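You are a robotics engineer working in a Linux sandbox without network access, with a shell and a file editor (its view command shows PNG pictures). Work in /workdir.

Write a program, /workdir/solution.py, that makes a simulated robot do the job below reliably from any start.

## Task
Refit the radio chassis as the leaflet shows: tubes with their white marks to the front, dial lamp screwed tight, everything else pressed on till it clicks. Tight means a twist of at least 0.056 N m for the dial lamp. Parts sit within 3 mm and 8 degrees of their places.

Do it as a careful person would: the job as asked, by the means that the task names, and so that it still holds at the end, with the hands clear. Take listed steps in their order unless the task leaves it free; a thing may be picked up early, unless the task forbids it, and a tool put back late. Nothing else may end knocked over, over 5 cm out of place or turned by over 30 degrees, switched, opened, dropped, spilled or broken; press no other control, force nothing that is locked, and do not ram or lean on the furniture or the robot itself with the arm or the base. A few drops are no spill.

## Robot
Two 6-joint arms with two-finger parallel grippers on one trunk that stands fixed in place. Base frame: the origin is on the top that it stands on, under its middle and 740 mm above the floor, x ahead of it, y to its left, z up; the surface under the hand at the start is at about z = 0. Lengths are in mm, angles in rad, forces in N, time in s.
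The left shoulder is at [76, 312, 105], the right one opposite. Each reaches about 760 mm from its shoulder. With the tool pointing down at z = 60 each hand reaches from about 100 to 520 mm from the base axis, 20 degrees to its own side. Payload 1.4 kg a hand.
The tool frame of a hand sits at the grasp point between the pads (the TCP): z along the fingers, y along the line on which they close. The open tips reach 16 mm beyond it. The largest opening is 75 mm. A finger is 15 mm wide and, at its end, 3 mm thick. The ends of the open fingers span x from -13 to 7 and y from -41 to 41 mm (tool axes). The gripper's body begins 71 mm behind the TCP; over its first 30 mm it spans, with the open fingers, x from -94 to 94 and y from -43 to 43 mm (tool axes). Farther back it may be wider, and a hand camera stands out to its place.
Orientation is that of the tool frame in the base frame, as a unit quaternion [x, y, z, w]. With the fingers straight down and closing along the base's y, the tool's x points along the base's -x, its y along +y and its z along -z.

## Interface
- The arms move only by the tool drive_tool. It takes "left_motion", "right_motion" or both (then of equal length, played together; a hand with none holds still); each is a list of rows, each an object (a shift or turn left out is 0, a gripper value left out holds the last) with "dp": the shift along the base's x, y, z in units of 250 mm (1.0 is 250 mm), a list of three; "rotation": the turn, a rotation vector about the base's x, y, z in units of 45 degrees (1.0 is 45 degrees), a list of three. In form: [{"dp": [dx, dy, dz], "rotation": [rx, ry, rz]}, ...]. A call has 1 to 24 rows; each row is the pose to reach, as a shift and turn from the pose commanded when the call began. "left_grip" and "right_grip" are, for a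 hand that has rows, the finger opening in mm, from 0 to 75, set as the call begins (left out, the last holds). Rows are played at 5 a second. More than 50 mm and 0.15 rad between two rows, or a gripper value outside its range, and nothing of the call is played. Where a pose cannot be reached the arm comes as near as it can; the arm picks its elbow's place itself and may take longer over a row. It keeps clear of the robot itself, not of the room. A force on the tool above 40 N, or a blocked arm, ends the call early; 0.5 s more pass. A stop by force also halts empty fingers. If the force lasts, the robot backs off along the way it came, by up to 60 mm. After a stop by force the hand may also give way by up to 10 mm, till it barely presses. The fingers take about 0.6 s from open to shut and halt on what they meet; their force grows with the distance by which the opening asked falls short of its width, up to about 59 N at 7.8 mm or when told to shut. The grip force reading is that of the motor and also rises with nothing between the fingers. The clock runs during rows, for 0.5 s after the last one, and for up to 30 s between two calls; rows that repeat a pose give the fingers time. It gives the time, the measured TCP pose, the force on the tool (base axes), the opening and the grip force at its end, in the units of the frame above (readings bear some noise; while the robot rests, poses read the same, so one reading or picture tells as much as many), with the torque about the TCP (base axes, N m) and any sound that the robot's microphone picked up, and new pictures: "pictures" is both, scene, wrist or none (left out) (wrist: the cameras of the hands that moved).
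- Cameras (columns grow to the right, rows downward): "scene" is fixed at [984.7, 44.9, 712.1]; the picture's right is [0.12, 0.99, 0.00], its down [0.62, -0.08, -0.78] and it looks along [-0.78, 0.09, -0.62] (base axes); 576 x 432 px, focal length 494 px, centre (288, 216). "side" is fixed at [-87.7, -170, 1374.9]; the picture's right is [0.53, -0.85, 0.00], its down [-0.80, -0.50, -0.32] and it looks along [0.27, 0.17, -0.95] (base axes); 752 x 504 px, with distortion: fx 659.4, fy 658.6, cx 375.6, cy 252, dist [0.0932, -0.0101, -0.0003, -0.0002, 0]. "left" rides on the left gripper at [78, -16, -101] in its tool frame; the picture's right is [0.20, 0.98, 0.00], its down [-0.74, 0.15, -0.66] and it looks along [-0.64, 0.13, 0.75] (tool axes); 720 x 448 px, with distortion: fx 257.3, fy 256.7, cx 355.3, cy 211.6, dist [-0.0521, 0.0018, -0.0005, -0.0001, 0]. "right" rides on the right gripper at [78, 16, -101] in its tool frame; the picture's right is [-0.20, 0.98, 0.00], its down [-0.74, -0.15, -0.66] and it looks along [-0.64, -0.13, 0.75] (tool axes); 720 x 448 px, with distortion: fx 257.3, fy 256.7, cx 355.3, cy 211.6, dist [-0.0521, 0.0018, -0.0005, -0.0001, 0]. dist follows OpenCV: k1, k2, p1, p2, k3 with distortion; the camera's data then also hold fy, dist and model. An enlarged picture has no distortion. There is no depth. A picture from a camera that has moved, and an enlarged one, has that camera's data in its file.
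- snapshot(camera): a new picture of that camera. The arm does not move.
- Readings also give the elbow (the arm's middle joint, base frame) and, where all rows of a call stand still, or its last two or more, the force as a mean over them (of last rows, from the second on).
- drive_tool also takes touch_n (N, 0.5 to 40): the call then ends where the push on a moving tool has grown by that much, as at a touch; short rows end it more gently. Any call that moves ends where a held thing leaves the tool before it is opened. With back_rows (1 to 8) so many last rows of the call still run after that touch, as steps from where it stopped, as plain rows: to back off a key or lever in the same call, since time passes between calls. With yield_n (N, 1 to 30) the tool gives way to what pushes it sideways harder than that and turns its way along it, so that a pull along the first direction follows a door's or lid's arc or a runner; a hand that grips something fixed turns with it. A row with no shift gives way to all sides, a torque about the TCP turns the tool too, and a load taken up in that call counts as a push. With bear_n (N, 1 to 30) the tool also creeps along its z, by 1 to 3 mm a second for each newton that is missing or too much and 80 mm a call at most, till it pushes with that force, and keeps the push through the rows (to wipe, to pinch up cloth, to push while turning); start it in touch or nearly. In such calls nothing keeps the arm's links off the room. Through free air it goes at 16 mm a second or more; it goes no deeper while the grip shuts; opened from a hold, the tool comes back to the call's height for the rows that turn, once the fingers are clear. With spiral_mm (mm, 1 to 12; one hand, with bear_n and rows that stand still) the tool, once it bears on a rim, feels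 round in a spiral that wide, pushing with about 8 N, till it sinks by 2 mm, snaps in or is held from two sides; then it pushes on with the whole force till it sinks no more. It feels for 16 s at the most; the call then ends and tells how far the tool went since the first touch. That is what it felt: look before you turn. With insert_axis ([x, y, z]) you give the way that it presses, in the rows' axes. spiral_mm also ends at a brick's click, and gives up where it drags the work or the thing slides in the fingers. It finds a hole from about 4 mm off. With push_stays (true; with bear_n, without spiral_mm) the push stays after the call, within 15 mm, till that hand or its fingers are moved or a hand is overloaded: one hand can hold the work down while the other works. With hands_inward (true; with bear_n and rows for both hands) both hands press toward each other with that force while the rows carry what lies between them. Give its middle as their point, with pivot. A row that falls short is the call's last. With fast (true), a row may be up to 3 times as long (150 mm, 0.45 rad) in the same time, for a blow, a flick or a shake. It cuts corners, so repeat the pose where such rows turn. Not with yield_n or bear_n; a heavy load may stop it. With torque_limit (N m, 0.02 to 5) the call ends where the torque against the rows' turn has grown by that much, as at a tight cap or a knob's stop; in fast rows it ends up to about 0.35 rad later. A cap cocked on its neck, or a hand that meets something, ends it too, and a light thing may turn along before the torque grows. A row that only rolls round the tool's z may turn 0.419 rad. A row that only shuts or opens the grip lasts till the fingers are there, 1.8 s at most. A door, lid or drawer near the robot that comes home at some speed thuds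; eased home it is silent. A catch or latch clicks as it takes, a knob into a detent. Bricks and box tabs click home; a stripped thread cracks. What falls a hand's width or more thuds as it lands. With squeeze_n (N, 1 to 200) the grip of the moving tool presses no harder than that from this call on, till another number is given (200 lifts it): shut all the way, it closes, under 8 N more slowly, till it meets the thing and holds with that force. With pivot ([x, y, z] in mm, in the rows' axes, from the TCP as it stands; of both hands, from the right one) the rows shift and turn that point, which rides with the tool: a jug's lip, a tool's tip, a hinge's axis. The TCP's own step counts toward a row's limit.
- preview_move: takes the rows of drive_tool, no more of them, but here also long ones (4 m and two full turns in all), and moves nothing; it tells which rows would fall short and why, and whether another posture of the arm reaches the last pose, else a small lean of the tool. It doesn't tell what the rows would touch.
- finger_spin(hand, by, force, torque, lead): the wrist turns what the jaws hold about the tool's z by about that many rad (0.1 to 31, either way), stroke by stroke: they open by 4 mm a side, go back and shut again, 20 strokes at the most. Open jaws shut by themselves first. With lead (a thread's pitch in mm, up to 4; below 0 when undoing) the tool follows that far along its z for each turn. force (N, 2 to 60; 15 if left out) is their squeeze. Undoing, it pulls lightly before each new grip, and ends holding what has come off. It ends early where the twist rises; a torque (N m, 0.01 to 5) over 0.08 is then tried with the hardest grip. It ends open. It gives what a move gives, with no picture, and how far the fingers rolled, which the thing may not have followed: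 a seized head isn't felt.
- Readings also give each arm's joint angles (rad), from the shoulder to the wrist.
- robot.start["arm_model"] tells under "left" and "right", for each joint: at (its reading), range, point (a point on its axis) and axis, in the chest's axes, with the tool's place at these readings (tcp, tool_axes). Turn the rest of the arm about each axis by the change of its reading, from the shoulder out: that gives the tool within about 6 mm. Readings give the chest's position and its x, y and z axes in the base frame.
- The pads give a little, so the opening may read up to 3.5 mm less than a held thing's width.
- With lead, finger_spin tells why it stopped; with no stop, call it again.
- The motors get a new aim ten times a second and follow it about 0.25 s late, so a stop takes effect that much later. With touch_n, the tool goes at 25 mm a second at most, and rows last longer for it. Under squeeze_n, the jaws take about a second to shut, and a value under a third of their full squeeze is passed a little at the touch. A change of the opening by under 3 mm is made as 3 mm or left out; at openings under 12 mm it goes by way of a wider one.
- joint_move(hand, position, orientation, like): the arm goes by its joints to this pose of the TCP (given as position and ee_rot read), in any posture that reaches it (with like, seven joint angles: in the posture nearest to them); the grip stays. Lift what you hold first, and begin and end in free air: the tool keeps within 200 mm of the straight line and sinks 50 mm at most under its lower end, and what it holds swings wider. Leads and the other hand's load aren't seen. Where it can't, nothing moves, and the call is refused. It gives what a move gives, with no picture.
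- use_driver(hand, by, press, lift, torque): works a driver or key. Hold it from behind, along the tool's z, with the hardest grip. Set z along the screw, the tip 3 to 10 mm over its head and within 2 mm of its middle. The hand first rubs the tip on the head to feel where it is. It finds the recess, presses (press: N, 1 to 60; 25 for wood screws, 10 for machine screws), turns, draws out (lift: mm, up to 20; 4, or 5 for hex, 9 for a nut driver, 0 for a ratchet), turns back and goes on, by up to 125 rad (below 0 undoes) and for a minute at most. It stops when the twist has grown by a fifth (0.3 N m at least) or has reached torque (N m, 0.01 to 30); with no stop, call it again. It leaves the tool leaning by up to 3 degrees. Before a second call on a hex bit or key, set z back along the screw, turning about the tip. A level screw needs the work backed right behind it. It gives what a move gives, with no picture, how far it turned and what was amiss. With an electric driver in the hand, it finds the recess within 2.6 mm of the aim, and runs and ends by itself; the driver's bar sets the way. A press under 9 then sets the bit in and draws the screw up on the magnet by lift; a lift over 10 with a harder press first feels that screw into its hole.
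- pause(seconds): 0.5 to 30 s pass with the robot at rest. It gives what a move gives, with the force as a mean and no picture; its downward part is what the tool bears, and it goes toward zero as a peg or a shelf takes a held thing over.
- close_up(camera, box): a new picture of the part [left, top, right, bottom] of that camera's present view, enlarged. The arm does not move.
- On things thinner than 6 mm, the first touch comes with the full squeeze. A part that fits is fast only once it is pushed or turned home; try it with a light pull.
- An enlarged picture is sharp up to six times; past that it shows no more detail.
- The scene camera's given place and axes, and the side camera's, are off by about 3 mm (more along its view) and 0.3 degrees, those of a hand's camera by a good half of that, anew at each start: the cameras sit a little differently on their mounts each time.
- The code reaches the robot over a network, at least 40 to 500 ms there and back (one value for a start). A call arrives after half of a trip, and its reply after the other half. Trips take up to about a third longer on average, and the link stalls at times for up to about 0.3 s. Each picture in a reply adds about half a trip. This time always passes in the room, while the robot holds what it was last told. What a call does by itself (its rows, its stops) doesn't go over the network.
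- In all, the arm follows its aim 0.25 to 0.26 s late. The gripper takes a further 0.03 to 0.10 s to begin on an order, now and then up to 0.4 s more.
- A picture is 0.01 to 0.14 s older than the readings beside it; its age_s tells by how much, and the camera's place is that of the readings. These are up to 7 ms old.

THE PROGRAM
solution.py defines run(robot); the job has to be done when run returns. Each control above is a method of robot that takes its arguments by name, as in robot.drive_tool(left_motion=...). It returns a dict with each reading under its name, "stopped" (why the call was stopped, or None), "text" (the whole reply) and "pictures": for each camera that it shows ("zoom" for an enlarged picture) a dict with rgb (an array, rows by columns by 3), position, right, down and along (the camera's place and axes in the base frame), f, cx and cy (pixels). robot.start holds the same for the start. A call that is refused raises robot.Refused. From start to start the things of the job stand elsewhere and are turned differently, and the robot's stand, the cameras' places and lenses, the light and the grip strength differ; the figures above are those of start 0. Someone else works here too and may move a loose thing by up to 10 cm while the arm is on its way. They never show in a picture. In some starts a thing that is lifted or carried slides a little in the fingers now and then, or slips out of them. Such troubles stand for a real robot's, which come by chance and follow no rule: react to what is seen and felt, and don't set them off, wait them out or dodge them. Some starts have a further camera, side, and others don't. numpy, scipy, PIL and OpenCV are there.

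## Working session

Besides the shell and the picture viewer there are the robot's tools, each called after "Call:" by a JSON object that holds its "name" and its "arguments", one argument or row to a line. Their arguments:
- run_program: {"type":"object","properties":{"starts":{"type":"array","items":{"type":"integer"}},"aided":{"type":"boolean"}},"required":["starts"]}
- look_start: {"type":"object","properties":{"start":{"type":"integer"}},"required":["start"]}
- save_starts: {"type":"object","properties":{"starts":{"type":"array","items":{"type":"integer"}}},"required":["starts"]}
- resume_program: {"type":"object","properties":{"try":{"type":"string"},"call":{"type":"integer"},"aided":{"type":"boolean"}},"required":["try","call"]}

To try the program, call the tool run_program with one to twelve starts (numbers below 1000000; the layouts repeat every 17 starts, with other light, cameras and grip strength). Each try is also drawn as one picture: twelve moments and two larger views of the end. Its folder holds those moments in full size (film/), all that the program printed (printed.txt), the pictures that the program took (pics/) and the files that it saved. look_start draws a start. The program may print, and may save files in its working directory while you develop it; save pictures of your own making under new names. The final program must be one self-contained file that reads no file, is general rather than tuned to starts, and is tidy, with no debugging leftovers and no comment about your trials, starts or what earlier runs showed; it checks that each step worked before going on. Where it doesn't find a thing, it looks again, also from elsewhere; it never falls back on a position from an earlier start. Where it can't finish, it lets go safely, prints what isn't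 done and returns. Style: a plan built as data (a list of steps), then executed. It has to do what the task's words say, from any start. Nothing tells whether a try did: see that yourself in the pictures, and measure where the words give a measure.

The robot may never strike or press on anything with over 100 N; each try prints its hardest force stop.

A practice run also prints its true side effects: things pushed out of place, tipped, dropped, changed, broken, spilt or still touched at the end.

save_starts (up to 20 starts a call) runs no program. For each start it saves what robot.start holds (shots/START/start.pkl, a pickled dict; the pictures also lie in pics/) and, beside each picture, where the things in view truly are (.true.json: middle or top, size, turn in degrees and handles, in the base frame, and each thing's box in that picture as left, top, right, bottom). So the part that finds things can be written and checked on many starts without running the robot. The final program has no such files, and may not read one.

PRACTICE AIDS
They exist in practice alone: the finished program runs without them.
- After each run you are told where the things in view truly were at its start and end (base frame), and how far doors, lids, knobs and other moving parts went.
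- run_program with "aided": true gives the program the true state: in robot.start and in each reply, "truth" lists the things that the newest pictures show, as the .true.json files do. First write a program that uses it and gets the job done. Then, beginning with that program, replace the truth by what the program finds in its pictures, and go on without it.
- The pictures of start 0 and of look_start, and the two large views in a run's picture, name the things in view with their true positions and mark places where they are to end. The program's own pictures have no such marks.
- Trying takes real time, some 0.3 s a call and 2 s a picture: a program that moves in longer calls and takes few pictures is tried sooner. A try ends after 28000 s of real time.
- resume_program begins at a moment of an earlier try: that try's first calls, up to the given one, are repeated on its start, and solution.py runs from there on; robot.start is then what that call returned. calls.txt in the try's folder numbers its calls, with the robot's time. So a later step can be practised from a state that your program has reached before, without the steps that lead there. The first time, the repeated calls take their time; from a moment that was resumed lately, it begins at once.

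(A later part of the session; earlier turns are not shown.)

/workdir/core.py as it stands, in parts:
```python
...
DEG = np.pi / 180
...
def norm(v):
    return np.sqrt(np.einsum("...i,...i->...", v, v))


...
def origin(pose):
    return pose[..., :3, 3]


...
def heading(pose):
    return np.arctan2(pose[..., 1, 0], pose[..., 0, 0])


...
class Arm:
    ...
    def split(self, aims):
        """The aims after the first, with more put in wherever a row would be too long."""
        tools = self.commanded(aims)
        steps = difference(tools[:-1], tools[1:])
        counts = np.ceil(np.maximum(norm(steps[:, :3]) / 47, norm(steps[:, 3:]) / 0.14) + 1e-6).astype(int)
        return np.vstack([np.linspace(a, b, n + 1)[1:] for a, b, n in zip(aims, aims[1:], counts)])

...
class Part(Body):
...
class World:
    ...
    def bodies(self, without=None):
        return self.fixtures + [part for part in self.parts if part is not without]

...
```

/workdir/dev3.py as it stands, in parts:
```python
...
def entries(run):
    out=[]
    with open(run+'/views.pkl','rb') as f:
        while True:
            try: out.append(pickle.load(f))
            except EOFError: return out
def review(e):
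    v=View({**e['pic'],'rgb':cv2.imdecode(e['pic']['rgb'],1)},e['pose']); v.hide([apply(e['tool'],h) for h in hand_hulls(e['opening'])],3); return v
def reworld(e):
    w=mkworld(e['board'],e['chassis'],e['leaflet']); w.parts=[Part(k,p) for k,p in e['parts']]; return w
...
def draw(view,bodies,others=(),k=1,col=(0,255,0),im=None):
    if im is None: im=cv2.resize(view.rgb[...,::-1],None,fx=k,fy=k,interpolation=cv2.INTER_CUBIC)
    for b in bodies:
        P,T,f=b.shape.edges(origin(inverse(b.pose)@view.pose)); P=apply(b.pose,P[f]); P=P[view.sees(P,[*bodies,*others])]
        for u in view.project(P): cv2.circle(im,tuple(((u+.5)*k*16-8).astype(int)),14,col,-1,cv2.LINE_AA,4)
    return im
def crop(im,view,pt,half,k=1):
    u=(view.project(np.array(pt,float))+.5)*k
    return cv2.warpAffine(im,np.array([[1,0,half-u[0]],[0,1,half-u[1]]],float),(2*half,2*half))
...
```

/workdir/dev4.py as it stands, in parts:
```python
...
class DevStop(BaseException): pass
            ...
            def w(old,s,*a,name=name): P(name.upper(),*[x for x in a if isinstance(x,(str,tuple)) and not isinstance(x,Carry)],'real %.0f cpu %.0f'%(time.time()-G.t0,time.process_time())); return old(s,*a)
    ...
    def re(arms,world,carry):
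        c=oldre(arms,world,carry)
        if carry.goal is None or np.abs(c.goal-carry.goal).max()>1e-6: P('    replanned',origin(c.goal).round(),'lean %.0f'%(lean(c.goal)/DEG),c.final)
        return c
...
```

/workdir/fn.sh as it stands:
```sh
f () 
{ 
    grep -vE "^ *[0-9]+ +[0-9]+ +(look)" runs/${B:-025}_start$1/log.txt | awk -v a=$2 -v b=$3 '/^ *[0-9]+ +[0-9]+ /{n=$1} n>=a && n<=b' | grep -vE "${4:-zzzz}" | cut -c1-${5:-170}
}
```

```bash
cd /workdir && export B=029; . ./fn.sh; f 2006 25 200 "hover|press|fit (shield|knob)|grip [0-9]+ ->.*[0-9] $" 190 | head -90
```

```text
  27   67 recal [0.2 0.2 0. ] [0. 0. 0.] chassis in board [7.4 3.  0. ] [0.  0.  1.6]
  27   67   found cover@[ 358. -180.   28.] lean 90 T[ 1.  1. -1.] z27 tilt 90 yaw 65.0 1s
  27   67   found cover@[508.  65.  17.] lean 89 T[-0.  1.  1.] z18 tilt 90 yaw 96.0 1s
  27   67   found shield@[ 203. -103.   28.] lean 89 T[ 1. -0. -0.] z28 tilt 89 yaw 175.0 6s
  27   67   found shield@[ 405. -256.   29.] lean 90 T[0. 2. 0.] z29 tilt 90 yaw 169.0 6s
  27   67   found large@[385. 497.  67.] lean 0 T[-1. -0. -0.] z67 tilt 0 yaw 2.0 0s
  27   67   found small@[387. 432.  53.] lean 0 T[-0.  0. -0.] z53 tilt 0 yaw 22.0 0s
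  27   67   found small@[390. 366.  53.] lean 0 T[-1.  2. -0.] z53 tilt 0 yaw -13.0 0s
  27   67   found black@[310. 494.  44.] lean 0 T[-1.  0. -0.] z44 tilt 0 yaw -23.0 0s
  27   67   found black@[313. 429.  44.] lean 0 T[-1.  1. -0.] z44 tilt 0 yaw 12.0 0s
  27   67   found knob@[ 422. -144.   19.] lean 0 T[ 1. -0. -0.] z19 tilt 0 yaw -88.0 4s
  27   67   found knob@[ 236. -230.   19.] lean 0 T[ 1. -0. -0.] z19 tilt 0 yaw 167.0 4s
  27   67   found knob@[267. 401.  21.] lean 94 T[ 156. -545.   -2.] z19 tilt 0 yaw -88.0 4s
  27   67   found lamp@[527. -37.   7.] lean 93 T[-259.  445.   10.] z17 tilt 84 yaw 120.0 3s
  31  100   again True [1.11, 1.1, 0.8, 0.0, 0.0, 0.99] shield@[ 204. -103.   29.] lean 89 turned 0 T[ 0. -0. -1.] z28 tilt 89 yaw 175.0
  31  100   plan shield@[ 204. -103.   29.] lean 89 insp right h58 pitch   60 -> rest [ 230. -100.    9.] lean 0 cost 5.4  q [ 33.  24.  18. -21. -19.  38.] | [ 79. -17.  53. -56.  59.  69.]
  31  100 TAKE real 267 cpu 47
  37  112     grip 0 -> 38.0 200
  39  114 DELIVER real 294 cpu 48
  50  132   plan lamp@[527. -37.   7.] lean 93  RESCUE None cost inf 1.8s
  57  155   again True [0.55, 0.32, 0.47, 0.0, 0.0] lamp@[528. -35.   6.] lean 94 turned 3 T[-260.  443.   11.] z17 tilt 84 yaw 120.0
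  57  155   plan lamp@[528. -35.   6.] lean 94 insp RESCUE None cost inf 2.0s
  57  155 TAKE real 382 cpu 55
Setback in 'put the dial lamp into its holder': no hand can get at the dial lamp.
  57  155 RECOVER real 382 cpu 55
  60  161   plan lamp@[528. -35.   6.] lean 94  RESCUE None cost inf 2.2s
  69  195   again False [0.5, 0.0, 0.0, 0.31, 0.0, 0.0] lamp@[529. -34.   7.] lean 93 turned 4 T[-261.  442.   10.] z17 tilt 84 yaw 120.0
  69  195   MISSING lamp 1 0s
  71  201   found lamp@[544. 214.  14.] lean 93 T[-276.  194.    3.] z17 tilt 84 yaw 120.0 1s
  71  201   plan lamp@[544. 214.  14.] lean 93  RESCUE None cost inf 2.1s
  75  210   again False [0.0, 0.0, 0.0, 0.0, 0.0] lamp@[544. 213.  13.] lean 92 turned 5 T[-276.  195.    4.] z17 tilt 84 yaw 120.0
  75  210   MISSING lamp 1 1s
  77  214   found lamp@[534. 118.  17.] lean 92 T[-266.  290.    0.] z17 tilt 84 yaw 120.0 1s
  77  214   plan lamp@[534. 118.  17.] lean 92  RESCUE None cost inf 1.9s
  81  225   again True [0.52, 0.48, 0.52, 0.0, 0.47, 0.51] lamp@[535. 120.  16.] lean 89 turned 3 T[-268.  288.    1.] z17 tilt 84 yaw 120.0
  81  225   plan lamp@[535. 120.  16.] lean 89 insp RESCUE None cost inf 2.2s
  81  225 TAKE real 488 cpu 71
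Setback in 'put the dial lamp into its holder': no hand can get at the dial lamp.
  81  225 RECOVER real 488 cpu 71
  84  232   plan lamp@[535. 120.  16.] lean 89  RESCUE None cost inf 2.0s
  88  239   again True [0.49, 0.56, 0.54, 0.0, 0.0, 0.57] lamp@[537. 129.  19.] lean 92 turned 13 T[-269.  279.   -2.] z17 tilt 84 yaw 120.0
  88  239   plan lamp@[537. 129.  19.] lean 92 insp RESCUE None cost inf 1.9s
  88  239 TAKE real 512 cpu 76
Setback in 'put the dial lamp into its holder': no hand can get at the dial lamp.
  88  239 RECOVER real 512 cpu 76
  91  245   plan lamp@[537. 129.  19.] lean 92  RESCUE None cost inf 1.9s
  95  252   again True [0.49, 0.5, 0.0, 0.54, 0.0, 0.57] lamp@[538. 129.  18.] lean 81 turned 13 T[-271.  278.   -1.] z17 tilt 84 yaw 120.0
  95  252   plan lamp@[538. 129.  18.] lean 81 insp RESCUE None cost inf 1.7s
  95  252 TAKE real 533 cpu 80
Setback in 'put the dial lamp into its holder': no hand can get at the dial lamp.
  95  252 RECOVER real 533 cpu 80
  98  258   plan lamp@[538. 129.  18.] lean 81  RESCUE None cost inf 1.6s
 103  271   again True [0.5, 0.57, 0.52, 0.49, 0.53, 0.55] lamp@[537. 128.  17.] lean 92 turned 173 T[-269.  280.    0.] z17 tilt 84 yaw 120.0
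 103  271   plan lamp@[537. 128.  17.] lean 92 insp RESCUE None cost inf 1.9s
 103  271 TAKE real 562 cpu 85
Setback in 'put the dial lamp into its holder': no hand can get at the dial lamp.
 103  271 RECOVER real 562 cpu 85
 106  277   plan lamp@[537. 128.  17.] lean 92  RESCUE None cost inf 2.0s
 116  310   again True [0.62, 0.38, 0.54, 0.35, 0.0, 0.59] lamp@[538. 131.  20.] lean 93 turned 1 T[-270.  277.   -3.] z17 tilt 84 yaw 120.0
 116  310   plan lamp@[538. 131.  20.] lean 93 insp RESCUE None cost inf 2.0s
 116  310 TAKE real 614 cpu 90
Setback in 'put the dial lamp into its holder': no hand can get at the dial lamp.
 116  310 RECOVER real 614 cpu 90
 119  316   plan lamp@[538. 131.  20.] lean 93  RESCUE None cost inf 2.0s
 123  325   again True [0.48, 0.55, 0.52, 0.54, 0.56, 0.64] lamp@[555. 132.  47.] lean 90 turned 144 T[-287.  276.  -30.] z17 tilt 84 yaw 120.0
 123  325   plan lamp@[555. 132.  47.] lean 90 insp RESCUE None cost inf 1.8s
 123  325 TAKE real 640 cpu 95
Setback in 'put the dial lamp into its holder': no hand can get at the dial lamp.
 123  325 RECOVER real 640 cpu 95
 126  331   plan lamp@[555. 132.  47.] lean 90  RESCUE None cost inf 1.8s
 130  340   again True [0.56, 0.46, 0.46, 0.0, 0.34] lamp@[557. 133.  46.] lean 92 turned 3 T[-289.  274.  -29.] z17 tilt 84 yaw 120.0
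 130  340   plan lamp@[557. 133.  46.] lean 92 insp RESCUE None cost inf 1.8s
 130  340 TAKE real 664 cpu 99
Setback in 'put the dial lamp into its holder': no hand can get at the dial lamp.
 130  340 RECOVER real 664 cpu 99
 133  347   plan lamp@[557. 133.  46.] lean 92  RESCUE None cost inf 1.7s
 137  355   again False [0.43, 0.0, 0.39, 0.39, 0.4, 0.0] lamp@[560. 136.  46.] lean 95 turned 6 T[-292.  272.  -29.] z17 tilt 84 yaw 120.0
 137  355   found lamp@[527. -31.  27.] lean 22 T[-259.  439.  -10.] z17 tilt 84 yaw 120.0 1s
 137  355   plan lamp@[527. -31.  27.] lean 22  RESCUE None cost inf 0.8s
 144  374   again False [0.39, 0.48, 0.0, 0.0, 0.41, 0.49] lamp@[527. -33.  14.] lean 81 turned 102 T[-259.  441.    3.] z17 tilt 84 yaw 120.0
 144  374   found lamp@[ 516. -162.   23.] lean 26 T[-248.  570.   -6.] z17 tilt 84 yaw 120.0 1s
 144  374   plan lamp@[ 516. -162.   23.] lean 26  right h25 pitch   40 -> SEAT [313. 212.  55.] lean 0 cost 6.6  q [ 12.  20.  21. -83.  -7.  32.] | [ 65.  40. -25. -56.   1.   1.] 0.2s
 153  405   again False [0.0, 0.0, 0.0, 0.0, 0.0, 0.0] lamp@[ 513. -163.   21.] lean 31 turned 12 T[-245.  571.   -4.] z17 tilt 84 yaw 120.0
 153  405   MISSING lamp 1 1s
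 155  410   MISSING lamp 1 1s
 159  423   MISSING lamp 1 1s
 163  436   MISSING lamp 1 2s
 163  436   MISSING lamp 1 2s
 166  449   found lamp@[ 176. -289.   10.] lean 84 T[ 91. 697.   7.] z17 tilt 84 yaw 120.0 2s
 166  449   plan lamp@[ 176. -289.   10.] lean 84  RESCUE right cost 14.6 3.2s
```

```bash
cd /workdir && cat > t97.py <<'E'
from dev4 import *
import sys
run=sys.argv[1]; ns=[int(a) for a in sys.argv[2:]]
E=entries('runs/'+run); ims=[]
for n in ns:
    e=min(E,key=lambda e:abs(e['n']-n)); nx=E[min(E.index(e)+1,len(E)-1)] if 0 else e
    v=review(e); w=reworld(e)
    if origin(w.leaflet.pose)[0]>3000: w=reworld(next(x for x in E if x['parts']))
    im=draw(v,w.bodies()); cv2.putText(im,str(e['n']),(5,20),0,.7,(0,255,255),2); ims.append(im)
print(origin(w.leaflet.pose),heading(w.leaflet.pose)/DEG)
while len(ims)%2: ims.append(ims[0]*0)
cv2.imwrite('v/a.png',np.vstack([np.hstack(ims[i:i+2]) for i in range(0,len(ims),2)]))
E
sed -i 's/nx=E.*//' t97.py; python3 t97.py 029_start2006 53 57 79 81; (python3 t47.py $(ls runs | grep -E "^(029|026|022)_") > sc_a.txt 2>&1 &) 
```

```text
[524.2  11.9   0. ] -3.608863210384877
```

View /workdir/v/a.png

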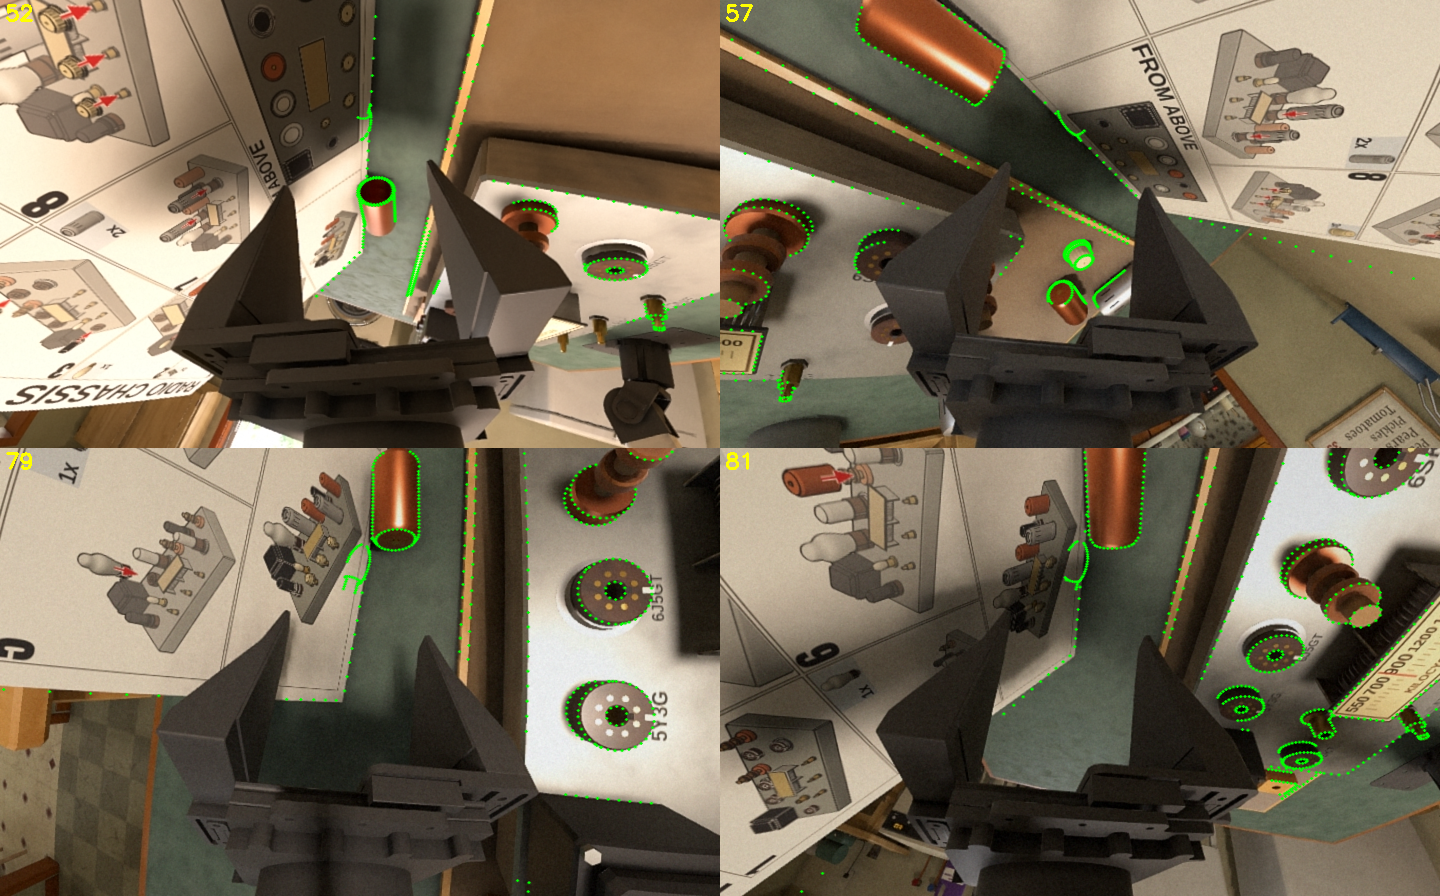

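```bash
cd /workdir && export B=029; . ./fn.sh; f 2009 425 600 "zzzz" 150 | grep -v "press 1[28]" | head -110
```

```text
 425  730   MISSING cover 1 0s
 427  732   found cover@[ 306. -203.   26.] lean 81 T[ 2. -2.  1.] z27 tilt 90 yaw 139.0 0s
 427  732   plan cover@[ 306. -203.   26.] lean 81  right h42 pitch   50 -> SEAT [411. -20.  49.] lean 0 cost 3.3  q [ 51.   3.  45. -45.  31. -86.] |
 431  740   again True [1.06, 1.11, 1.05, 0.0, 0.84, 1.05] cover@[ 307. -204.   27.] lean 83 turned 3 T[ 2. -1. -0.] z27 tilt 90 yaw 139.0
 431  740   plan cover@[ 307. -204.   27.] lean 83 insp right h42 pitch   50 -> SEAT [411. -20.  49.] lean 0 cost 3.4  q [ 52.   4.  46. -46.  34. -85
 431  740 TAKE real 1668 cpu 97
 435  749       fit cover q0.65 n79 [-0.1  0.2  0. ] [ 0.  -0.   0.5] T[ 2. -1. -0.] z27 tilt 90 yaw 139.0
 437  752       fit cover q0.64 n75 [0.2 0.2 0. ] [-0.  -0.   0.4] T[ 2. -1. -0.] z27 tilt 90 yaw 139.0
 438  753     grip 0 -> 35.2 200
 439  753       fit cover q0.64 n49 [ 0.4 -0.1  0. ] [-0.  -0.   1.2] T[ 2. -1. -0.] z27 tilt 90 yaw 140.0
 440  755 DELIVER real 1693 cpu 98
 442  760       fit cover q0.68 n49 [-0.1  0.3 -0.4] [ 0.2  0.  -0. ] T[ 1. -1. -2.] z148 tilt 172 yaw 49.0
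 445  763       fit cover q0.68 n98 [ 0.1  0.3 -0.5] [ 0.1 -0.  -0. ] T[ 0. -1. -2.] z134 tilt 173 yaw 49.0
 448  767     hover 99 [ 0.5 -0.8 56.1] [-0.6 -0.3 -0. ] miss 0.9 T[ 1. -1. -2.] z134 tilt 173 yaw 49.0
 450  768       fit cover q0.68 n98 [ 0.2  0.1 -0.3] [ 0.1 -0.  -0. ] T[ 0.  0. -3.] z130 tilt 177 yaw 48.0
 456  775     hover 56 [ 1.1  1.8 52.6] [ 5.  -0.5 -0.9] miss 1.4 T[ 0. -0. -2.] z130 tilt 178 yaw 48.0
 458  778     press 6 [ 2.4  2.1 53.4] [ 1.5 -0.3 -0.4] F [-3.8 -0.7  3.6] w 35.2 T[-1. -0. -2.] z131 tilt 174 yaw 49.0
 461  782       fit cover q0.67 n98 [ 0.1  0.  -0.4] [ 0.  0. -0.] T[-0. -1. -2.] z131 tilt 174 yaw 49.0
 463  783       fit cover q0.69 n98 [ 0.1  0.1 -0.3] [ 0.1  0.  -0. ] T[ 1. -1. -2.] z134 tilt 173 yaw 49.0
 463  783     hover 99 [ 0.5 -1.  56.4] [ 0.  -0.4 -0.1] miss 1.1 T[ 1. -1. -2.] z134 tilt 173 yaw 49.0
 465  786       fit cover q0.67 n98 [-0.2  0.1 -0.2] [0. 0. 0.] T[ 0. -1. -2.] z130 tilt 177 yaw 49.0
 471  793     hover 56 [ 1.4  2.7 52.7] [ 5.6  0.2 -1.1] miss 2.3 T[-1. -1. -3.] z130 tilt 178 yaw 48.0
 473  796     press 6 [ 1.   5.7 52.9] [ 2.6  0.7 -0.3] F [-1.8  0.   5.6] w 35.2 T[-0. -1. -2.] z131 tilt 173 yaw 49.0
 476  799       fit cover q0.61 n96 [-0.3 -0.1 -0.2] [-0.  0.  0.] T[ 1. -2. -2.] z131 tilt 172 yaw 49.0
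 478  801       fit cover q0.63 n98 [ 0.1 -0.9  0.2] [-0.6 -0.2  0. ] T[ 1. -1. -3.] z135 tilt 170 yaw 49.0
 480  804     hover 99 [-0.3 -0.3 58.2] [-0.4 -0.4  0.2] miss 0.4 T[ 1. -2. -3.] z135 tilt 170 yaw 50.0
 482  806       fit cover q0.66 n96 [-0.2 -1.   0.2] [-0.7 -0.1 -0. ] T[ 1. -2. -3.] z130 tilt 174 yaw 49.0
 488  812     hover 56 [-0.3  2.3 53.1] [ 6.5  1.3 -1.7] miss 2.3 T[ 2. -3. -2.] z131 tilt 175 yaw 48.0
 490  816     press 6 [ 1.2 10.5 52.3] [3.1 0.3 0.3] F [-1.9  0.2  6.9] w 35.2 T[ 1. -3. -2.] z130 tilt 169 yaw 50.0
 493  819       fit cover q0.61 n96 [-0.1 -1.2  0.5] [-0.8 -0.2  0. ] T[ 2. -2. -3.] z130 tilt 169 yaw 50.0
 495  820       fit cover q0.53 n94 [-0.1 -1.1  0.7] [-0.7 -0.1  0. ] T[ 2. -2. -2.] z134 tilt 166 yaw 50.0
 496  822     hover 99 [-1.1 -0.4 55.8] [-0.2  0.3  0. ] miss 1.2 T[ 2. -2. -2.] z134 tilt 166 yaw 50.0
 498  824       fit cover q0.46 n96 [-0.1 -1.   0.6] [-0.6 -0.1  0. ] T[ 1. -3. -3.] z132 tilt 169 yaw 49.0
 504  831     hover 56 [ 0.2  0.5 54.6] [ 5.  -0.  -1.3] miss 0.5 T[ 2. -4. -2.] z132 tilt 169 yaw 49.0
 506  834     press 6 [ 0.5  3.  55.2] [ 2.   0.3 -0.3] F [-3.3  0.   5.5] w 35.0 T[ 1. -4. -2.] z133 tilt 164 yaw 51.0
 509  838       fit cover q0.39 n92 [-0.1 -0.8  0.6] [-0.5 -0.1  0. ] T[ 2. -4. -2.] z133 tilt 164 yaw 51.0
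 511  839       fit cover q0.36 n92 [-0.2 -0.5  1. ] [-0.3  0.   0. ] T[ 1. -5. -2.] z133 tilt 162 yaw 51.0
 511  839       slid? [ 3.7 -0.1 -6. ] [ 0.   6.7 -0. ] T[ 1. -5. -2.] z133 tilt 162 yaw 51.0
 513  842       fit cover q0.37 n92 [-0.3 -0.5  1.1] [-0.3  0.   0. ] T[ 1. -5. -2.] z148 tilt 161 yaw 49.0
 513  842       SLID [ 4.3 -0.1 -6.6] [-0.   7.4  0. ] T[ 1. -5. -2.] z148 tilt 161 yaw 49.0
 515  844       fit cover q0.65 n92 [-0.2 -0.  -0. ] [-0.1  0.   0. ] T[ 1. -0. -3.] z132 tilt 169 yaw 50.0
 521  851     hover 99 [ 1.6 -0.6 55.3] [-0.1 -0.2 -0.2] miss 1.6 T[ 1. -1. -3.] z132 tilt 169 yaw 50.0
 523  853       fit cover q0.52 n90 [-0.3  0.3  0.4] [0.2 0.1 0. ] T[ 1. -3. -2.] z130 tilt 170 yaw 54.0
 527  857     hover 56 [ 0.9  0.2 54.9] [ 8.8  2.5 -1.3] miss 0.2 T[ 2. -3. -2.] z132 tilt 172 yaw 52.0
 529  860     press 6 [ 0.8  6.9 54.5] [2.6 0.8 0.2] F [-1.  -0.1  6.7] w 34.5 T[ 1. -6. -1.] z133 tilt 159 yaw 58.0
 532  864       fit cover q0.47 n92 [-0.2 -0.6  0.8] [-0.2  0.   0. ] T[ 3. -6. -1.] z133 tilt 158 yaw 59.0
 534  865       fit cover q0.42 n90 [-0.5 -0.4  0.6] [-0.2  0.1  0. ] T[ 3. -6. -1.] z137 tilt 157 yaw 59.0
 534  865       slid? [  5.3  -0.2 -10.4] [ 0.   9.8 -0.1] T[ 3. -6. -1.] z137 tilt 157 yaw 59.0
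 536  868       fit cover q0.38 n90 [-0.6 -0.1  0.7] [-0.   0.2 -0. ] T[ 2. -6. -1.] z151 tilt 156 yaw 57.0
 538  870       fit cover q0.35 n90 [-0.6 -0.1  0.5] [-0.   0.1 -0. ] T[ 3. -6. -1.] z133 tilt 156 yaw 59.0
 538  870       slid? [  5.2  -0.2 -10.4] [ 0.1  9.5 -0.1] T[ 3. -6. -1.] z133 tilt 156 yaw 59.0
 540  872       fit cover q0.36 n90 [-0.6  0.   0.6] [ 0.1  0.2 -0. ] T[ 2. -6. -0.] z149 tilt 156 yaw 57.0
 542  874       fit cover q0.35 n90 [0. 0. 0.] [0. 0. 0.] T[ 2. -6.  0.] z133 tilt 156 yaw 59.0
 542  874       slid? [ 1.7  0.5 -5.9] [-0.   2.6  0. ] T[ 2. -6.  0.] z133 tilt 156 yaw 59.0
 544  876       fit cover q0.47 n88 [-0.2 -0.3  2.8] [-0.1  0.1  0. ] T[ 2. -5. -3.] z148 tilt 155 yaw 57.0
 545  878     hover 99 [-1.  -0.4 71.5] [-1.3  4.  -2.7] miss 0.4 T[ 2. -5. -3.] z148 tilt 156 yaw 57.0
 547  880       fit cover q0.35 n90 [0. 0. 0.] [0. 0. 0.] T[  3. -12.   3.] z132 tilt 148 yaw 63.0
 552  886     hover 56 [ 1.1 -0.1 45.6] [ 5.1  0.1 -1. ] miss 0.6 T[  3. -11.   3.] z129 tilt 146 yaw 62.0
 554  889     press 6 [  9.9 -12.   14.3] [-0.   0.5 -2.2] F [ 0.7 -4.7  8. ] w 34.5 T[  3. -11.   5.] z99 tilt 141 yaw 64.0
 557  892       fit cover q0.27 n90 [0. 0. 0.] [0. 0. 0.] T[  2. -11.   4.] z99 tilt 140 yaw 64.0
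Setback in 'press on coil cover 2 of 2': the coil cover did not go home.
 557  892 RECOVER real 2100 cpu 115
 559  895 DELIVER real 2107 cpu 115
 559  895     replanned [ 290. -100.    9.] lean 0 False
 562  902       fit cover q0.27 n88 [0. 0. 0.] [0. 0. 0.] T[-11.   0.   5.] z91 tilt 141 yaw -39.0
 562  902       slid? [  5.3   0.3 -29.3] [ 0.  34.1  0. ] T[-11.   0.   5.] z91 tilt 141 yaw -39.0
 564  904       fit cover q0.26 n88 [0. 0. 0.] [0. 0. 0.] T[-11.   1.   3.] z106 tilt 140 yaw -40.0
 566  906       fit cover q0.28 n90 [0. 0. 0.] [0. 0. 0.] T[-10.  -0.   5.] z85 tilt 141 yaw -39.0
 569  909       fit cover q0.29 n90 [0. 0. 0.] [0. 0. 0.] T[-12.  -0.   5.] z52 tilt 141 yaw -39.0
 569  909       slid? [  5.3   0.5 -29.5] [-0.  34.2  0.2] T[-12.  -0.   5.] z52 tilt 141 yaw -39.0
 571  912       fit cover q0.31 n90 [0. 0. 0.] [0. 0. 0.] T[-12.  -1.   4.] z66 tilt 140 yaw -40.0
 573  914       fit cover q0.26 n90 [0. 0. 0.] [0. 0. 0.] T[-12.   1.   5.] z52 tilt 140 yaw -39.0
 573  914       slid? [  5.3   0.5 -29.6] [-0.  34.3  0.2] T[-12.   1.   5.] z52 tilt 140 yaw -39.0
 575  916       fit cover q0.32 n88 [0. 0. 0.] [0. 0. 0.] T[-11.   0.   4.] z66 tilt 140 yaw -40.0
 577  918       fit cover q0.27 n90 [0. 0. 0.] [0. 0. 0.] T[-11.  -0.   4.] z50 tilt 140 yaw -39.0
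 577  918       slid? [  5.3   0.5 -29.4] [-0.  34.2  0.2] T[-11.  -0.   4.] z50 tilt 140 yaw -39.0
 579  920       fit cover q0.28 n90 [0. 0. 0.] [0. 0. 0.] T[-11.  -1.   5.] z66 tilt 140 yaw -40.0
 579  920       SLID [  5.6   0.6 -29.9] [-0.1 34.3  0.3] T[-11.  -1.   5.] z66 tilt 140 yaw -40.0
 581  923     hover 12.0 [ 2.8  4.9 48.3] [12.  29.5 -4.4] miss 1.7 T[-1. -1. -2.] z82 tilt 143 yaw -46.0
 583  926    [drive_tool] stopped in row 4 (right hand): the force on the tool passed its limit at 60 N (the readings are from after the stop); the co
Setback in 'press on coil cover 2 of 2': stopped in row 4 (right hand): the force on the tool passed its limit at 60 N (the readings are from after th
 584  926 RECOVER real 2182 cpu 120
 586  929 DELIVER real 2187 cpu 120
Setback in 'press on coil cover 2 of 2': there is no place in reach for the coil cover.
 586  929 RECOVER real 2199 cpu 130
 588  941 DELIVER real 2217 cpu 130
Setback in 'press on coil cover 2 of 2': there is no place in reach for the coil cover.
 588  941 RECOVER real 2227 cpu 139
 590  952 DELIVER real 2242 cpu 139
Setback in 'press on coil cover 2 of 2': there is no place in reach for the coil cover.
 590  952 RECOVER real 2251 cpu 147
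 591  962 DELIVER real 2264 cpu 147
Setback in 'press on coil cover 2 of 2': there is no place in reach for the coil cover.
 591  962 RECOVER real 2276 cpu 156
 592  972 DELIVER real 2290 cpu 156
Setback in 'press on coil cover 2 of 2': there is no place in reach for the coil cover.
 592  972 RECOVER real 2299 cpu 164
 593  980 DELIVER real 2312 cpu 164
Setback in 'press on coil cover 2 of 2': there is no place in reach for the coil cover.
 593  980 RECOVER real 2320 cpu 172
 594  989 DELIVER real 2332 cpu 172
Setback in 'press on coil cover 2 of 2': there is no place in reach for the coil cover.
 594  989 RECOVER real 2341 cpu 180
 595  998 DELIVER real 2353 cpu 180
Setback in 'put down what is still held': there is no place in reach for the coil cover.
 595  998 RECOVER real 2363 cpu 188
 596 1007 DELIVER real 2377 cpu 189
Setback in 'put down what is still held': there is no place in reach for the coil cover.
 596 1007 RECOVER real 2386 cpu 197
 597 1017 DELIVER real 2401 cpu 198
```

```bash
cd /workdir && cat > t98.py <<'E'
"crops around the part nearest a point / the load"
from dev4 import *
import sys
run,kind=sys.argv[1:3]; ns=[int(a) for a in sys.argv[3:]]
E=entries('runs/'+run); ims=[]
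for n in ns:
    e=min(E,key=lambda e:abs(e['n']-n)); v=review(e); w=reworld(e)
    p=w.parts[e['load']] if e['load'] is not None else min((p for p,f in zip(w.parts,e['fitted']) if p.kind==kind and not f),key=lambda p:norm(p.middle-origin(e['tool'])))
    k=2; im=draw(v,[p],w.bodies(),k); a=crop(im,v,p.middle,180,k); cv2.putText(a,str(e['n']),(5,20),0,.7,(0,255,255),2); ims.append(a)
while len(ims)%4: ims.append(ims[0]*0)
cv2.imwrite('v/a.png',np.vstack([np.hstack(ims[i:i+4]) for i in range(0,len(ims),4)]))
E
python3 t98.py 029_start2009 cover 429 431 435 437 439 442 445 450; cat sc_a.txt | wc -l
```

```text
4
```

View /workdir/v/a.png

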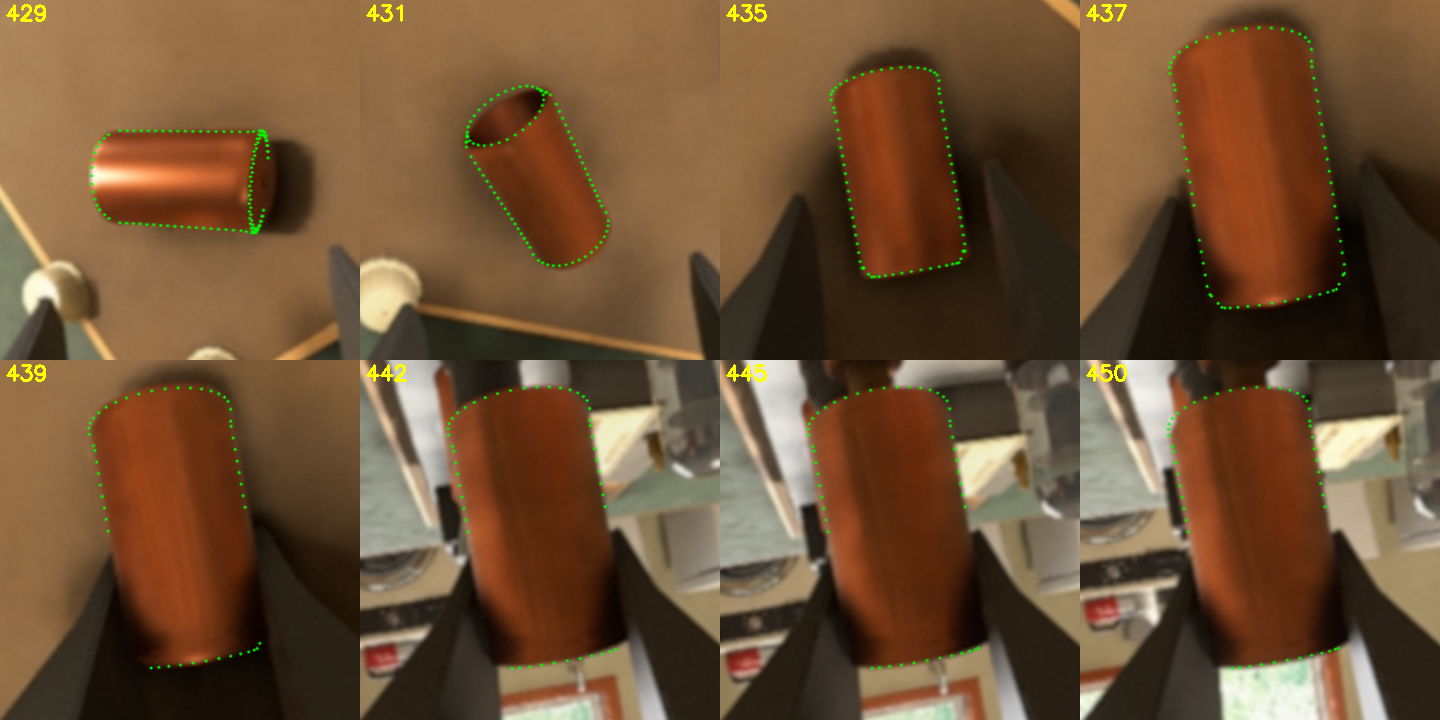

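```bash
cd /workdir && export B=029; . ./fn.sh; f 2015 668 760 "zzzz" 150 | head -64; echo; f 2007 372 400 zzz 150; echo;  f 2017 594 612 zzz 150
```

```text
 668 1411     grip 60 -> 60.0 
 670 1413       fit shield q0.74 n75 [ 0.1 -0.1  0.1] [0.1 0.  0. ] T[-0.  0.  0.] z94 tilt 0 yaw 0.0
 670 1413   plan shield@[150.  41.  20.] lean 90  left  h58 pitch  -50 -> rest [170. 140.   0.] lean 0 cost 5.8  q [-76. -25.  64. -81.  -4.  -9.] | [
 676 1430   again True [1.02, 1.02, 0.9, 0.0, 0.0, 0.9] shield@[147.  40.  21.] lean 89 turned 1 T[-0.  1. -1.] z20 tilt 90 yaw -68.0
 676 1430   plan shield@[147.  40.  21.] lean 89 insp left  h58 pitch  -50 -> rest [170. 140.   0.] lean 0 cost 5.6  q [-76. -25.  63. -81.  -3.  -9.]
 676 1430 TAKE real 2787 cpu 224
 679 1438       fit shield q0.74 n131 [-0.4  0.5  0.1] [-0.2 -0.1 -0.3] T[ 0. -0. -1.] z20 tilt 90 yaw -68.0
 681 1441       fit shield q0.77 n116 [0.8 0.5 0.1] [-0.  -0.   0.6] T[-0. -0. -1.] z20 tilt 90 yaw -68.0
 682 1443     grip 0 -> 38.1 200
 683 1443       fit shield q0.78 n74 [-1.2 -0.8 -0. ] [ 0.   0.  -0.1] T[ 1.  0. -1.] z20 tilt 90 yaw -68.0
 684 1446 DELIVER real 2806 cpu 224
 687 1453       fit shield q0.12 n75 [0. 0. 0.] [0. 0. 0.] T[ -1.   1. -38.] z59 tilt 10 yaw 149.0
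 690 1457       fit shield q0.09 n148 [0. 0. 0.] [0. 0. 0.] T[ -2.   7. -37.] z46 tilt 4 yaw 151.0
 696 1465     hover 3.0 [21.6 -0.8 41. ] [-8.8  3.  10.6] miss 5.8 T[ -2.   5. -39.] z46 tilt 3 yaw 160.0
 698 1470     press 2 [  6.3 -22.3  39.8] [-10.9   2.    3. ] F [ 2.1  0.2 11.8] w 37.5 T[  3.  14. -35.] z48 tilt 12 yaw 152.0
 700 1472       fit shield q0.20 n146 [0. 0. 0.] [0. 0. 0.] T[  4.  14. -35.] z48 tilt 12 yaw 153.0
 702 1475       fit shield q0.28 n146 [0. 0. 0.] [0. 0. 0.] T[  5.  15. -35.] z48 tilt 14 yaw 152.0
 707 1482     hover 3.0 [18.4 -2.6 40.1] [-8.4  3.6 10.6] miss 4.8 T[  0.  15. -36.] z48 tilt 12 yaw 160.0
 709 1487    [drive_tool] the left forearm leant on something, up to 9 N
 709 1487     press 2 [ -0.3 -21.9  37. ] [-10.2   3.8   2.7] F [-0.5 -0.2 10.1] w 37.5 T[  4.  23. -33.] z48 tilt 25 yaw 151.0
 711 1488       fit shield q0.18 n144 [0. 0. 0.] [0. 0. 0.] T[  5.  22. -31.] z49 tilt 26 yaw 151.0
 713 1491       fit shield q0.20 n148 [0. 0. 0.] [0. 0. 0.] T[  7.  24. -31.] z48 tilt 28 yaw 151.0
 719 1499     hover 3.0 [16.8 -1.6 36.9] [-7.5  3.   9.2] miss 5.4 T[  2.  24. -31.] z50 tilt 28 yaw 158.0
 721 1504    [drive_tool] the left forearm leant on something, up to 7 N
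 721 1504     press 2 [ -7.1 -13.6  24.2] [-5.9  4.3  1.2] F [0.  0.8 8.5] w 37.8 T[  8.  34. -23.] z45 tilt 46 yaw 145.0
 723 1506       fit shield q0.14 n146 [0. 0. 0.] [0. 0. 0.] T[  7.  33. -24.] z45 tilt 46 yaw 145.0
 725 1508       fit shield q0.14 n148 [0. 0. 0.] [0. 0. 0.] T[  9.  34. -21.] z44 tilt 49 yaw 146.0
 725 1508       slid? [-3.3  0.5 -2.3] [ 0.1 14.6  0. ] T[  9.  34. -21.] z44 tilt 49 yaw 146.0
 727 1511       fit shield q0.14 n148 [0. 0. 0.] [0. 0. 0.] T[ 13.  33. -20.] z58 tilt 51 yaw 148.0
 727 1511       SLID [-3.3  0.4 -2.5] [ 0.1 14.5  0. ] T[ 13.  33. -20.] z58 tilt 51 yaw 148.0
 729 1514       fit shield q0.44 n130 [0.1 0.5 0.2] [ 0.2 -0.1  0. ] T[  7.  24. -12.] z44 tilt 67 yaw 134.0
 730 1516     hover 3.0 [ 4.4 -0.6 11.7] [-0.4 -1.6  0. ] miss 1.4 T[  7.  23. -11.] z45 tilt 67 yaw 136.0
 732 1520     press 2 [-1.4  0.9  0.6] [0.3 1.2 0.2] F [ 2.6 -0.1  1.6] w 37.8 T[  7.  24. -10.] z35 tilt 68 yaw 130.0
 734 1522       fit shield q0.39 n130 [-0.7 -1.7 -0.2] [-1.   0.3  0.1] T[  8.  26. -10.] z35 tilt 68 yaw 130.0
 735 1524     grip 60 -> 59.7 
 736 1526   plan shield@[169. 140.  44.] lean 0  left  h58 pitch   20 -> SEAT [411. 121.  49.] lean 0 cost 0.8  q [-63. -22.  45. -35. -16. -63.] | [-
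 741 1539   again False [0.0, 0.0, 0.0, 0.0, 0.0, 0.0] shield@[170. 146.  45.] lean 0 turned 0 T[  5.  28. -25.] z20 tilt 90 yaw 71.0
 741 1539   found shield@[175. 174.  21.] lean 90 T[-0.  1. -1.] z20 tilt 90 yaw 71.0 2s
 741 1539   plan shield@[175. 174.  21.] lean 90  left  h58 pitch   50 -> SEAT [411. 121.  49.] lean 0 cost 4.7  q [-80.  24.  28. -19. -17.  23.] | [
 748 1565   again True [1.06, 1.06, 0.99, 0.0, 0.0, 0.99] shield@[175. 174.  20.] lean 89 turned 1 T[-0.  1. -0.] z20 tilt 90 yaw 71.0
 748 1565   plan shield@[175. 174.  20.] lean 89 insp left  h58 pitch   50 -> SEAT [411. 121.  49.] lean 0 cost 4.4  q [-79.  23.  29. -20. -17.  23.]
 748 1565 TAKE real 3025 cpu 232
 754 1583       fit shield q0.73 n92 [-0.   0.1  0. ] [ 0.  -0.  -0.2] T[-0.  0. -0.] z20 tilt 90 yaw 71.0
 756 1585       fit shield q0.57 n91 [-0.1  0.4  0.1] [ 0.1 -0.   0.1] T[-0.  0. -0.] z20 tilt 90 yaw 71.0
 758 1587       fit shield q0.56 n91 [-0.2 -0.   0.1] [ 0.1 -0.   0.3] T[-0.  0. -1.] z20 tilt 90 yaw 71.0
 759 1590     grip 0 -> 39.0 200
 760 1590       fit shield q0.65 n59 [ 0.7 -0.4  0.1] [ 0.1 -0.   0.5] T[ 1. -0. -1.] z20 tilt 90 yaw 77.0

 373  697       fit cover q0.77 n127 [ 0.1 -0.   0. ] [-0.   0.  -0.5] T[ 0.  1. -0.] z27 tilt 90 yaw 193.0
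 375  700       fit cover q0.73 n125 [-0.1  0.1 -0. ] [ 0.  -0.   0.5] T[ 0.  0. -0.] z27 tilt 90 yaw 193.0
 377  702       fit cover q0.73 n124 [ 0.1 -0.  -0. ] [ 0.  -0.1  0.1] T[ 0.  0. -0.] z27 tilt 90 yaw 193.0
 378  703     grip 0 -> 34.3 200
 379  703       fit cover q0.71 n101 [-0.2 -0.  -0. ] [ 0.  -0.  -0.1] T[ 0.  0. -0.] z27 tilt 90 yaw 193.0
 380  706 DELIVER real 1550 cpu 87
 383  713       fit cover q0.18 n101 [0. 0. 0.] [0. 0. 0.] T[ -3.   1. -25.] z44 tilt 55 yaw 42.0
 383  713       slid? [-10.8   0.2  41.5] [  0.  -44.7  -0.2] T[ -3.   1. -25.] z44 tilt 55 yaw 42.0
 385  716       fit cover q0.18 n202 [0. 0. 0.] [0. 0. 0.] T[ -3.   0. -24.] z58 tilt 55 yaw 38.0
 385  716       SLID [-10.5   0.2  41.3] [  0.1 -44.1  -0.4] T[ -3.   0. -24.] z58 tilt 55 yaw 38.0
 387  719       fit cover q0.68 n110 [0.  0.  0.2] [-0.2 -0.4  0.1] T[ 2. -1. -5.] z58 tilt 98 yaw -51.0
 390  723       fit cover q0.69 n112 [ 0.1 -0.1  0.1] [-0.2 -0.3  0.1] T[ 2. -1. -4.] z30 tilt 98 yaw -51.0
 390  723     hover 30.099999999999998 [-1.7  0.   6.8] [0.3 0.7 0. ] miss 2.4 T[ 2. -1. -4.] z30 tilt 98 yaw -51.0
 392  728     press 2 [0.  0.1 7.9] [-2.2 -0.8  0.8] F [-2.3  0.8  4.6] w 34.0 T[ 2. -1. -3.] z31 tilt 101 yaw -60.0
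 394  729       fit cover q0.72 n108 [ 0.  -0.   0.2] [-0.2 -0.4  0.1] T[ 2. -1. -4.] z31 tilt 101 yaw -60.0
 395  731     grip 49 -> 48.8 
 396  733   plan cover@[234.  20.  27.] lean 89  left  h42 pitch  -90 -> rest [182.  -9.  18.] lean 90 cost 10.0  q [-66.  13.  20. -37.   0.  93.] | 
 396  733   plan cover@[290. -99.  27.] lean 90  right h50 pitch   50 -> rest [ 290. -100.    9.] lean 0 cost 5.2  q [ 74.  12.  40. -47.  37. -81.] |
 400  744   again True [1.1, 1.09, 0.99, 0.0, 0.0, 0.98] cover@[ 295. -103.   27.] lean 90 turned 1 T[-0. -1. -0.] z27 tilt 90 yaw -23.0
 400  744   plan cover@[234.  20.  27.] lean 89  left  h42 pitch  -90 -> rest [182.  -9.  18.] lean 90 cost 10.0  q [-66.  13.  20. -37.   0.  93.] | 
 400  744   plan cover@[ 295. -103.   27.] lean 90 insp right h42 pitch  -50 -> rest [ 290. -100.    9.] lean 0 cost 5.1  q [ 56.   1.  38. -50.  37. 
 400  744 TAKE real 1633 cpu 98

 594 1156     grip 0 -> 38.9 200
 595 1156       fit shield q0.63 n38 [-1.9  1.1 -0. ] [ 0.  -0.  -1.3] T[ 3. -2.  0.] z29 tilt 90 yaw 234.0
 596 1159 DELIVER real 2243 cpu 139
 598 1164       fit shield q0.32 n78 [0. 0. 0.] [0. 0. 0.] T[21. -2.  2.] z108 tilt 19 yaw 261.0
 601 1168       fit shield q0.32 n155 [0. 0. 0.] [0. 0. 0.] T[21. -2.  2.] z63 tilt 19 yaw 261.0
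 601 1168       slid? [17.8  1.6 30.2] [-0.3 20.  -0.2] T[21. -2.  2.] z63 tilt 19 yaw 261.0
 603 1171       fit shield q0.30 n156 [0. 0. 0.] [0. 0. 0.] T[21. -4.  2.] z72 tilt 20 yaw 257.0
 603 1171       SLID [17.6  2.1 30.6] [-0.4 20.  -0.4] T[21. -4.  2.] z72 tilt 20 yaw 257.0
 605 1174       fit shield q0.73 n177 [ 0.3 -0.1 -0.1] [-0.1 -0.2 -0. ] T[ 1. -1. -1.] z60 tilt 1 yaw 261.0
 605 1174     hover 12.0 [-1.   0.3  7.9] [ 0.4 -0.3 -0. ] miss 1.7 T[ 1. -1. -1.] z60 tilt 1 yaw 261.0
 607 1179     press 2 [-1.5  1.1  2.3] [ 1.2 -0.3 -0.1] F [-1.3 -1.5  2.5] w 37.7 T[ 1. -0. -2.] z54 tilt 1 yaw 261.0
 609 1180       fit shield q0.68 n178 [ 0.5  0.1 -0.1] [ 0.  -0.3 -0. ] T[ 0. -1. -1.] z54 tilt 1 yaw 261.0
 610 1182     grip 60 -> 59.7 
 611 1184   plan shield@[ 289. -118.   54.] lean 0  left  h72 pitch   30 -> SEAT [423. 109.  49.] lean 0 cost 1.3  q [-62.  27.  -9. -46.  -8. -17.] |
```

```bash
cd /workdir && cat > t99.py <<'E'
"collect the close looks at lying parts"
from dev4 import *
import glob,re
out=[]
for run in sorted(sum((glob.glob('runs/%s_*'%b) for b in('021','022','025','026','028','029')),[])):
    try: E=entries(run)
    except Exception: continue
    for l in open(run+'/log.txt'):
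        m=re.match(r' *(\d+) +\d+ +again True.*? (cover|shield|lamp)@\[(.*?)\] lean (\d+).*T\[(.*?)\] z\d+ tilt (\d+)',l)
        if not m or not 60<int(m[4])<120 or np.abs(np.array(m[5].split(),float)).max()>6: continue
        n=int(m[1]); i=max(k for k,e in enumerate(E) if e['n']<=n)
        if i+1>=len(E): continue
        mid=np.array(m[3].split(),float); nx=E[i+1]
        c=[k for k,(kind,p) in enumerate(nx['parts']) if kind==m[2] and norm(Part(kind,p).middle-mid)<2]
        if c: out.append(dict(run=run[5:],n=n,views=[{k:v for k,v in e.items() if k!='truth'} for e in E[i-1:i+1]],world={k:nx[k] for k in('board','chassis','leaflet','parts')},i=c[0],tilt=int(m[6])))
print(len(out)); pickle.dump(out,open('lying.pkl','wb'))
E
python3 t99.py; ls -la lying.pkl; wc -l sc_a.txt
cat > t100.py <<'E'
import re,sys,collections
T=collections.defaultdict(list); F=collections.defaultdict(list)
for f in sys.argv[1:]:
  for l in open(f):
    run=l.split()[0]
    for m in re.finditer(r'([a-z]{3}R?) (\d\.\d\d)(!\(.*?\))?',l):
        (F if m[3] else T)[m[1]].append((float(m[2]),run[-4:],m[3] or ''))
for k in sorted(set(T)|set(F)): print(k,'n',len(T[k]),'true',[x[:2] for x in sorted(T[k])[:7]],'\n    false',['%s %s%s'%x for x in sorted(F[k])[::-1][:7]])
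E
python3 t100.py sc_a.txt
```

```text
334
-rw-r--r-- 1 agent agent 308072885 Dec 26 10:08 lying.pkl
14 sc_a.txt
blaR n 28 true [(0.95, 'rt79'), (0.96, 'rt62'), (0.98, 'rt59'), (0.99, 'rt79'), (0.99, 't121'), (1.0, 'rt51'), (1.0, 'rt51')] 
    false []
cov n 28 true [(0.93, 'rt65'), (0.97, 'rt55'), (0.99, 'rt79'), (1.01, 'rt62'), (1.01, 'rt63'), (1.02, 'rt58'), (1.04, 'rt59')] 
    false ['0.48 rt61!(d30 l87/90)', '0.44 rt65!(d30 l88/89)']
kno n 38 true [(0.87, 'rt55'), (0.88, 't119'), (0.9, 'rt51'), (0.9, 'rt55'), (0.9, 'rt79'), (0.92, 'rt59'), (0.96, 'rt65')] 
    false ['1.05 rt63!(d7 l0/0)', '1.04 rt63!(d8 l0/0)', '1.02 rt63!(d8 l0/0)', '0.76 rt79!(d497 l29/0)', '0.75 rt61!(d253 l40/22)', '0.74 rt54!(d339 l27/27)', '0.72 rt62!(d498 l14/0)']
lam n 5 true [(1.06, 'rt62'), (1.08, 'rt79'), (1.13, 'rt61'), (1.15, 'rt51'), (1.18, 't119')] 
    false ['0.75 rt62!(d464 l97/84)', '0.72 t119!(d338 l92/85)', '0.7 rt62!(d299 l93/84)', '0.67 rt61!(d590 l92/85)', '0.67 rt61!(d456 l92/85)', '0.65 rt79!(d474 l85/84)', '0.65 rt79!(d474 l85/84)']
lamR n 9 true [(0.64, 'rt63'), (0.73, 'rt67'), (0.77, 'rt55'), (0.79, 'rt58'), (0.86, 'rt59'), (0.86, 't121'), (0.88, 'rt54')] 
    false []
larR n 14 true [(0.58, 'rt51'), (0.66, 'rt58'), (0.66, 'rt67'), (0.67, 'rt79'), (0.68, 't121'), (0.69, 'rt62'), (0.7, 'rt54')] 
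    false []
shi n 24 true [(0.88, 'rt55'), (0.94, 'rt65'), (0.95, 'rt79'), (0.98, 'rt54'), (0.98, 't119'), (0.99, 'rt58'), (1.01, 'rt59')] 
    false ['1.07 rt63!(d8 l90/90)', '0.99 rt63!(d10 l89/90)', '0.82 rt65!(d16 l98/80)', '0.77 t119!(d440 l90/89)', '0.73 t121!(d7 l94/90)', '0.73 rt58!(d133 l6/91)', '0.72 rt59!(d225 l91/90)']
smaR n 28 true [(0.66, 'rt58'), (0.66, 'rt67'), (0.68, 'rt51'), (0.68, 'rt58'), (0.68, 'rt67'), (0.68, 'rt79'), (0.69, 'rt62')] 
    false []
```

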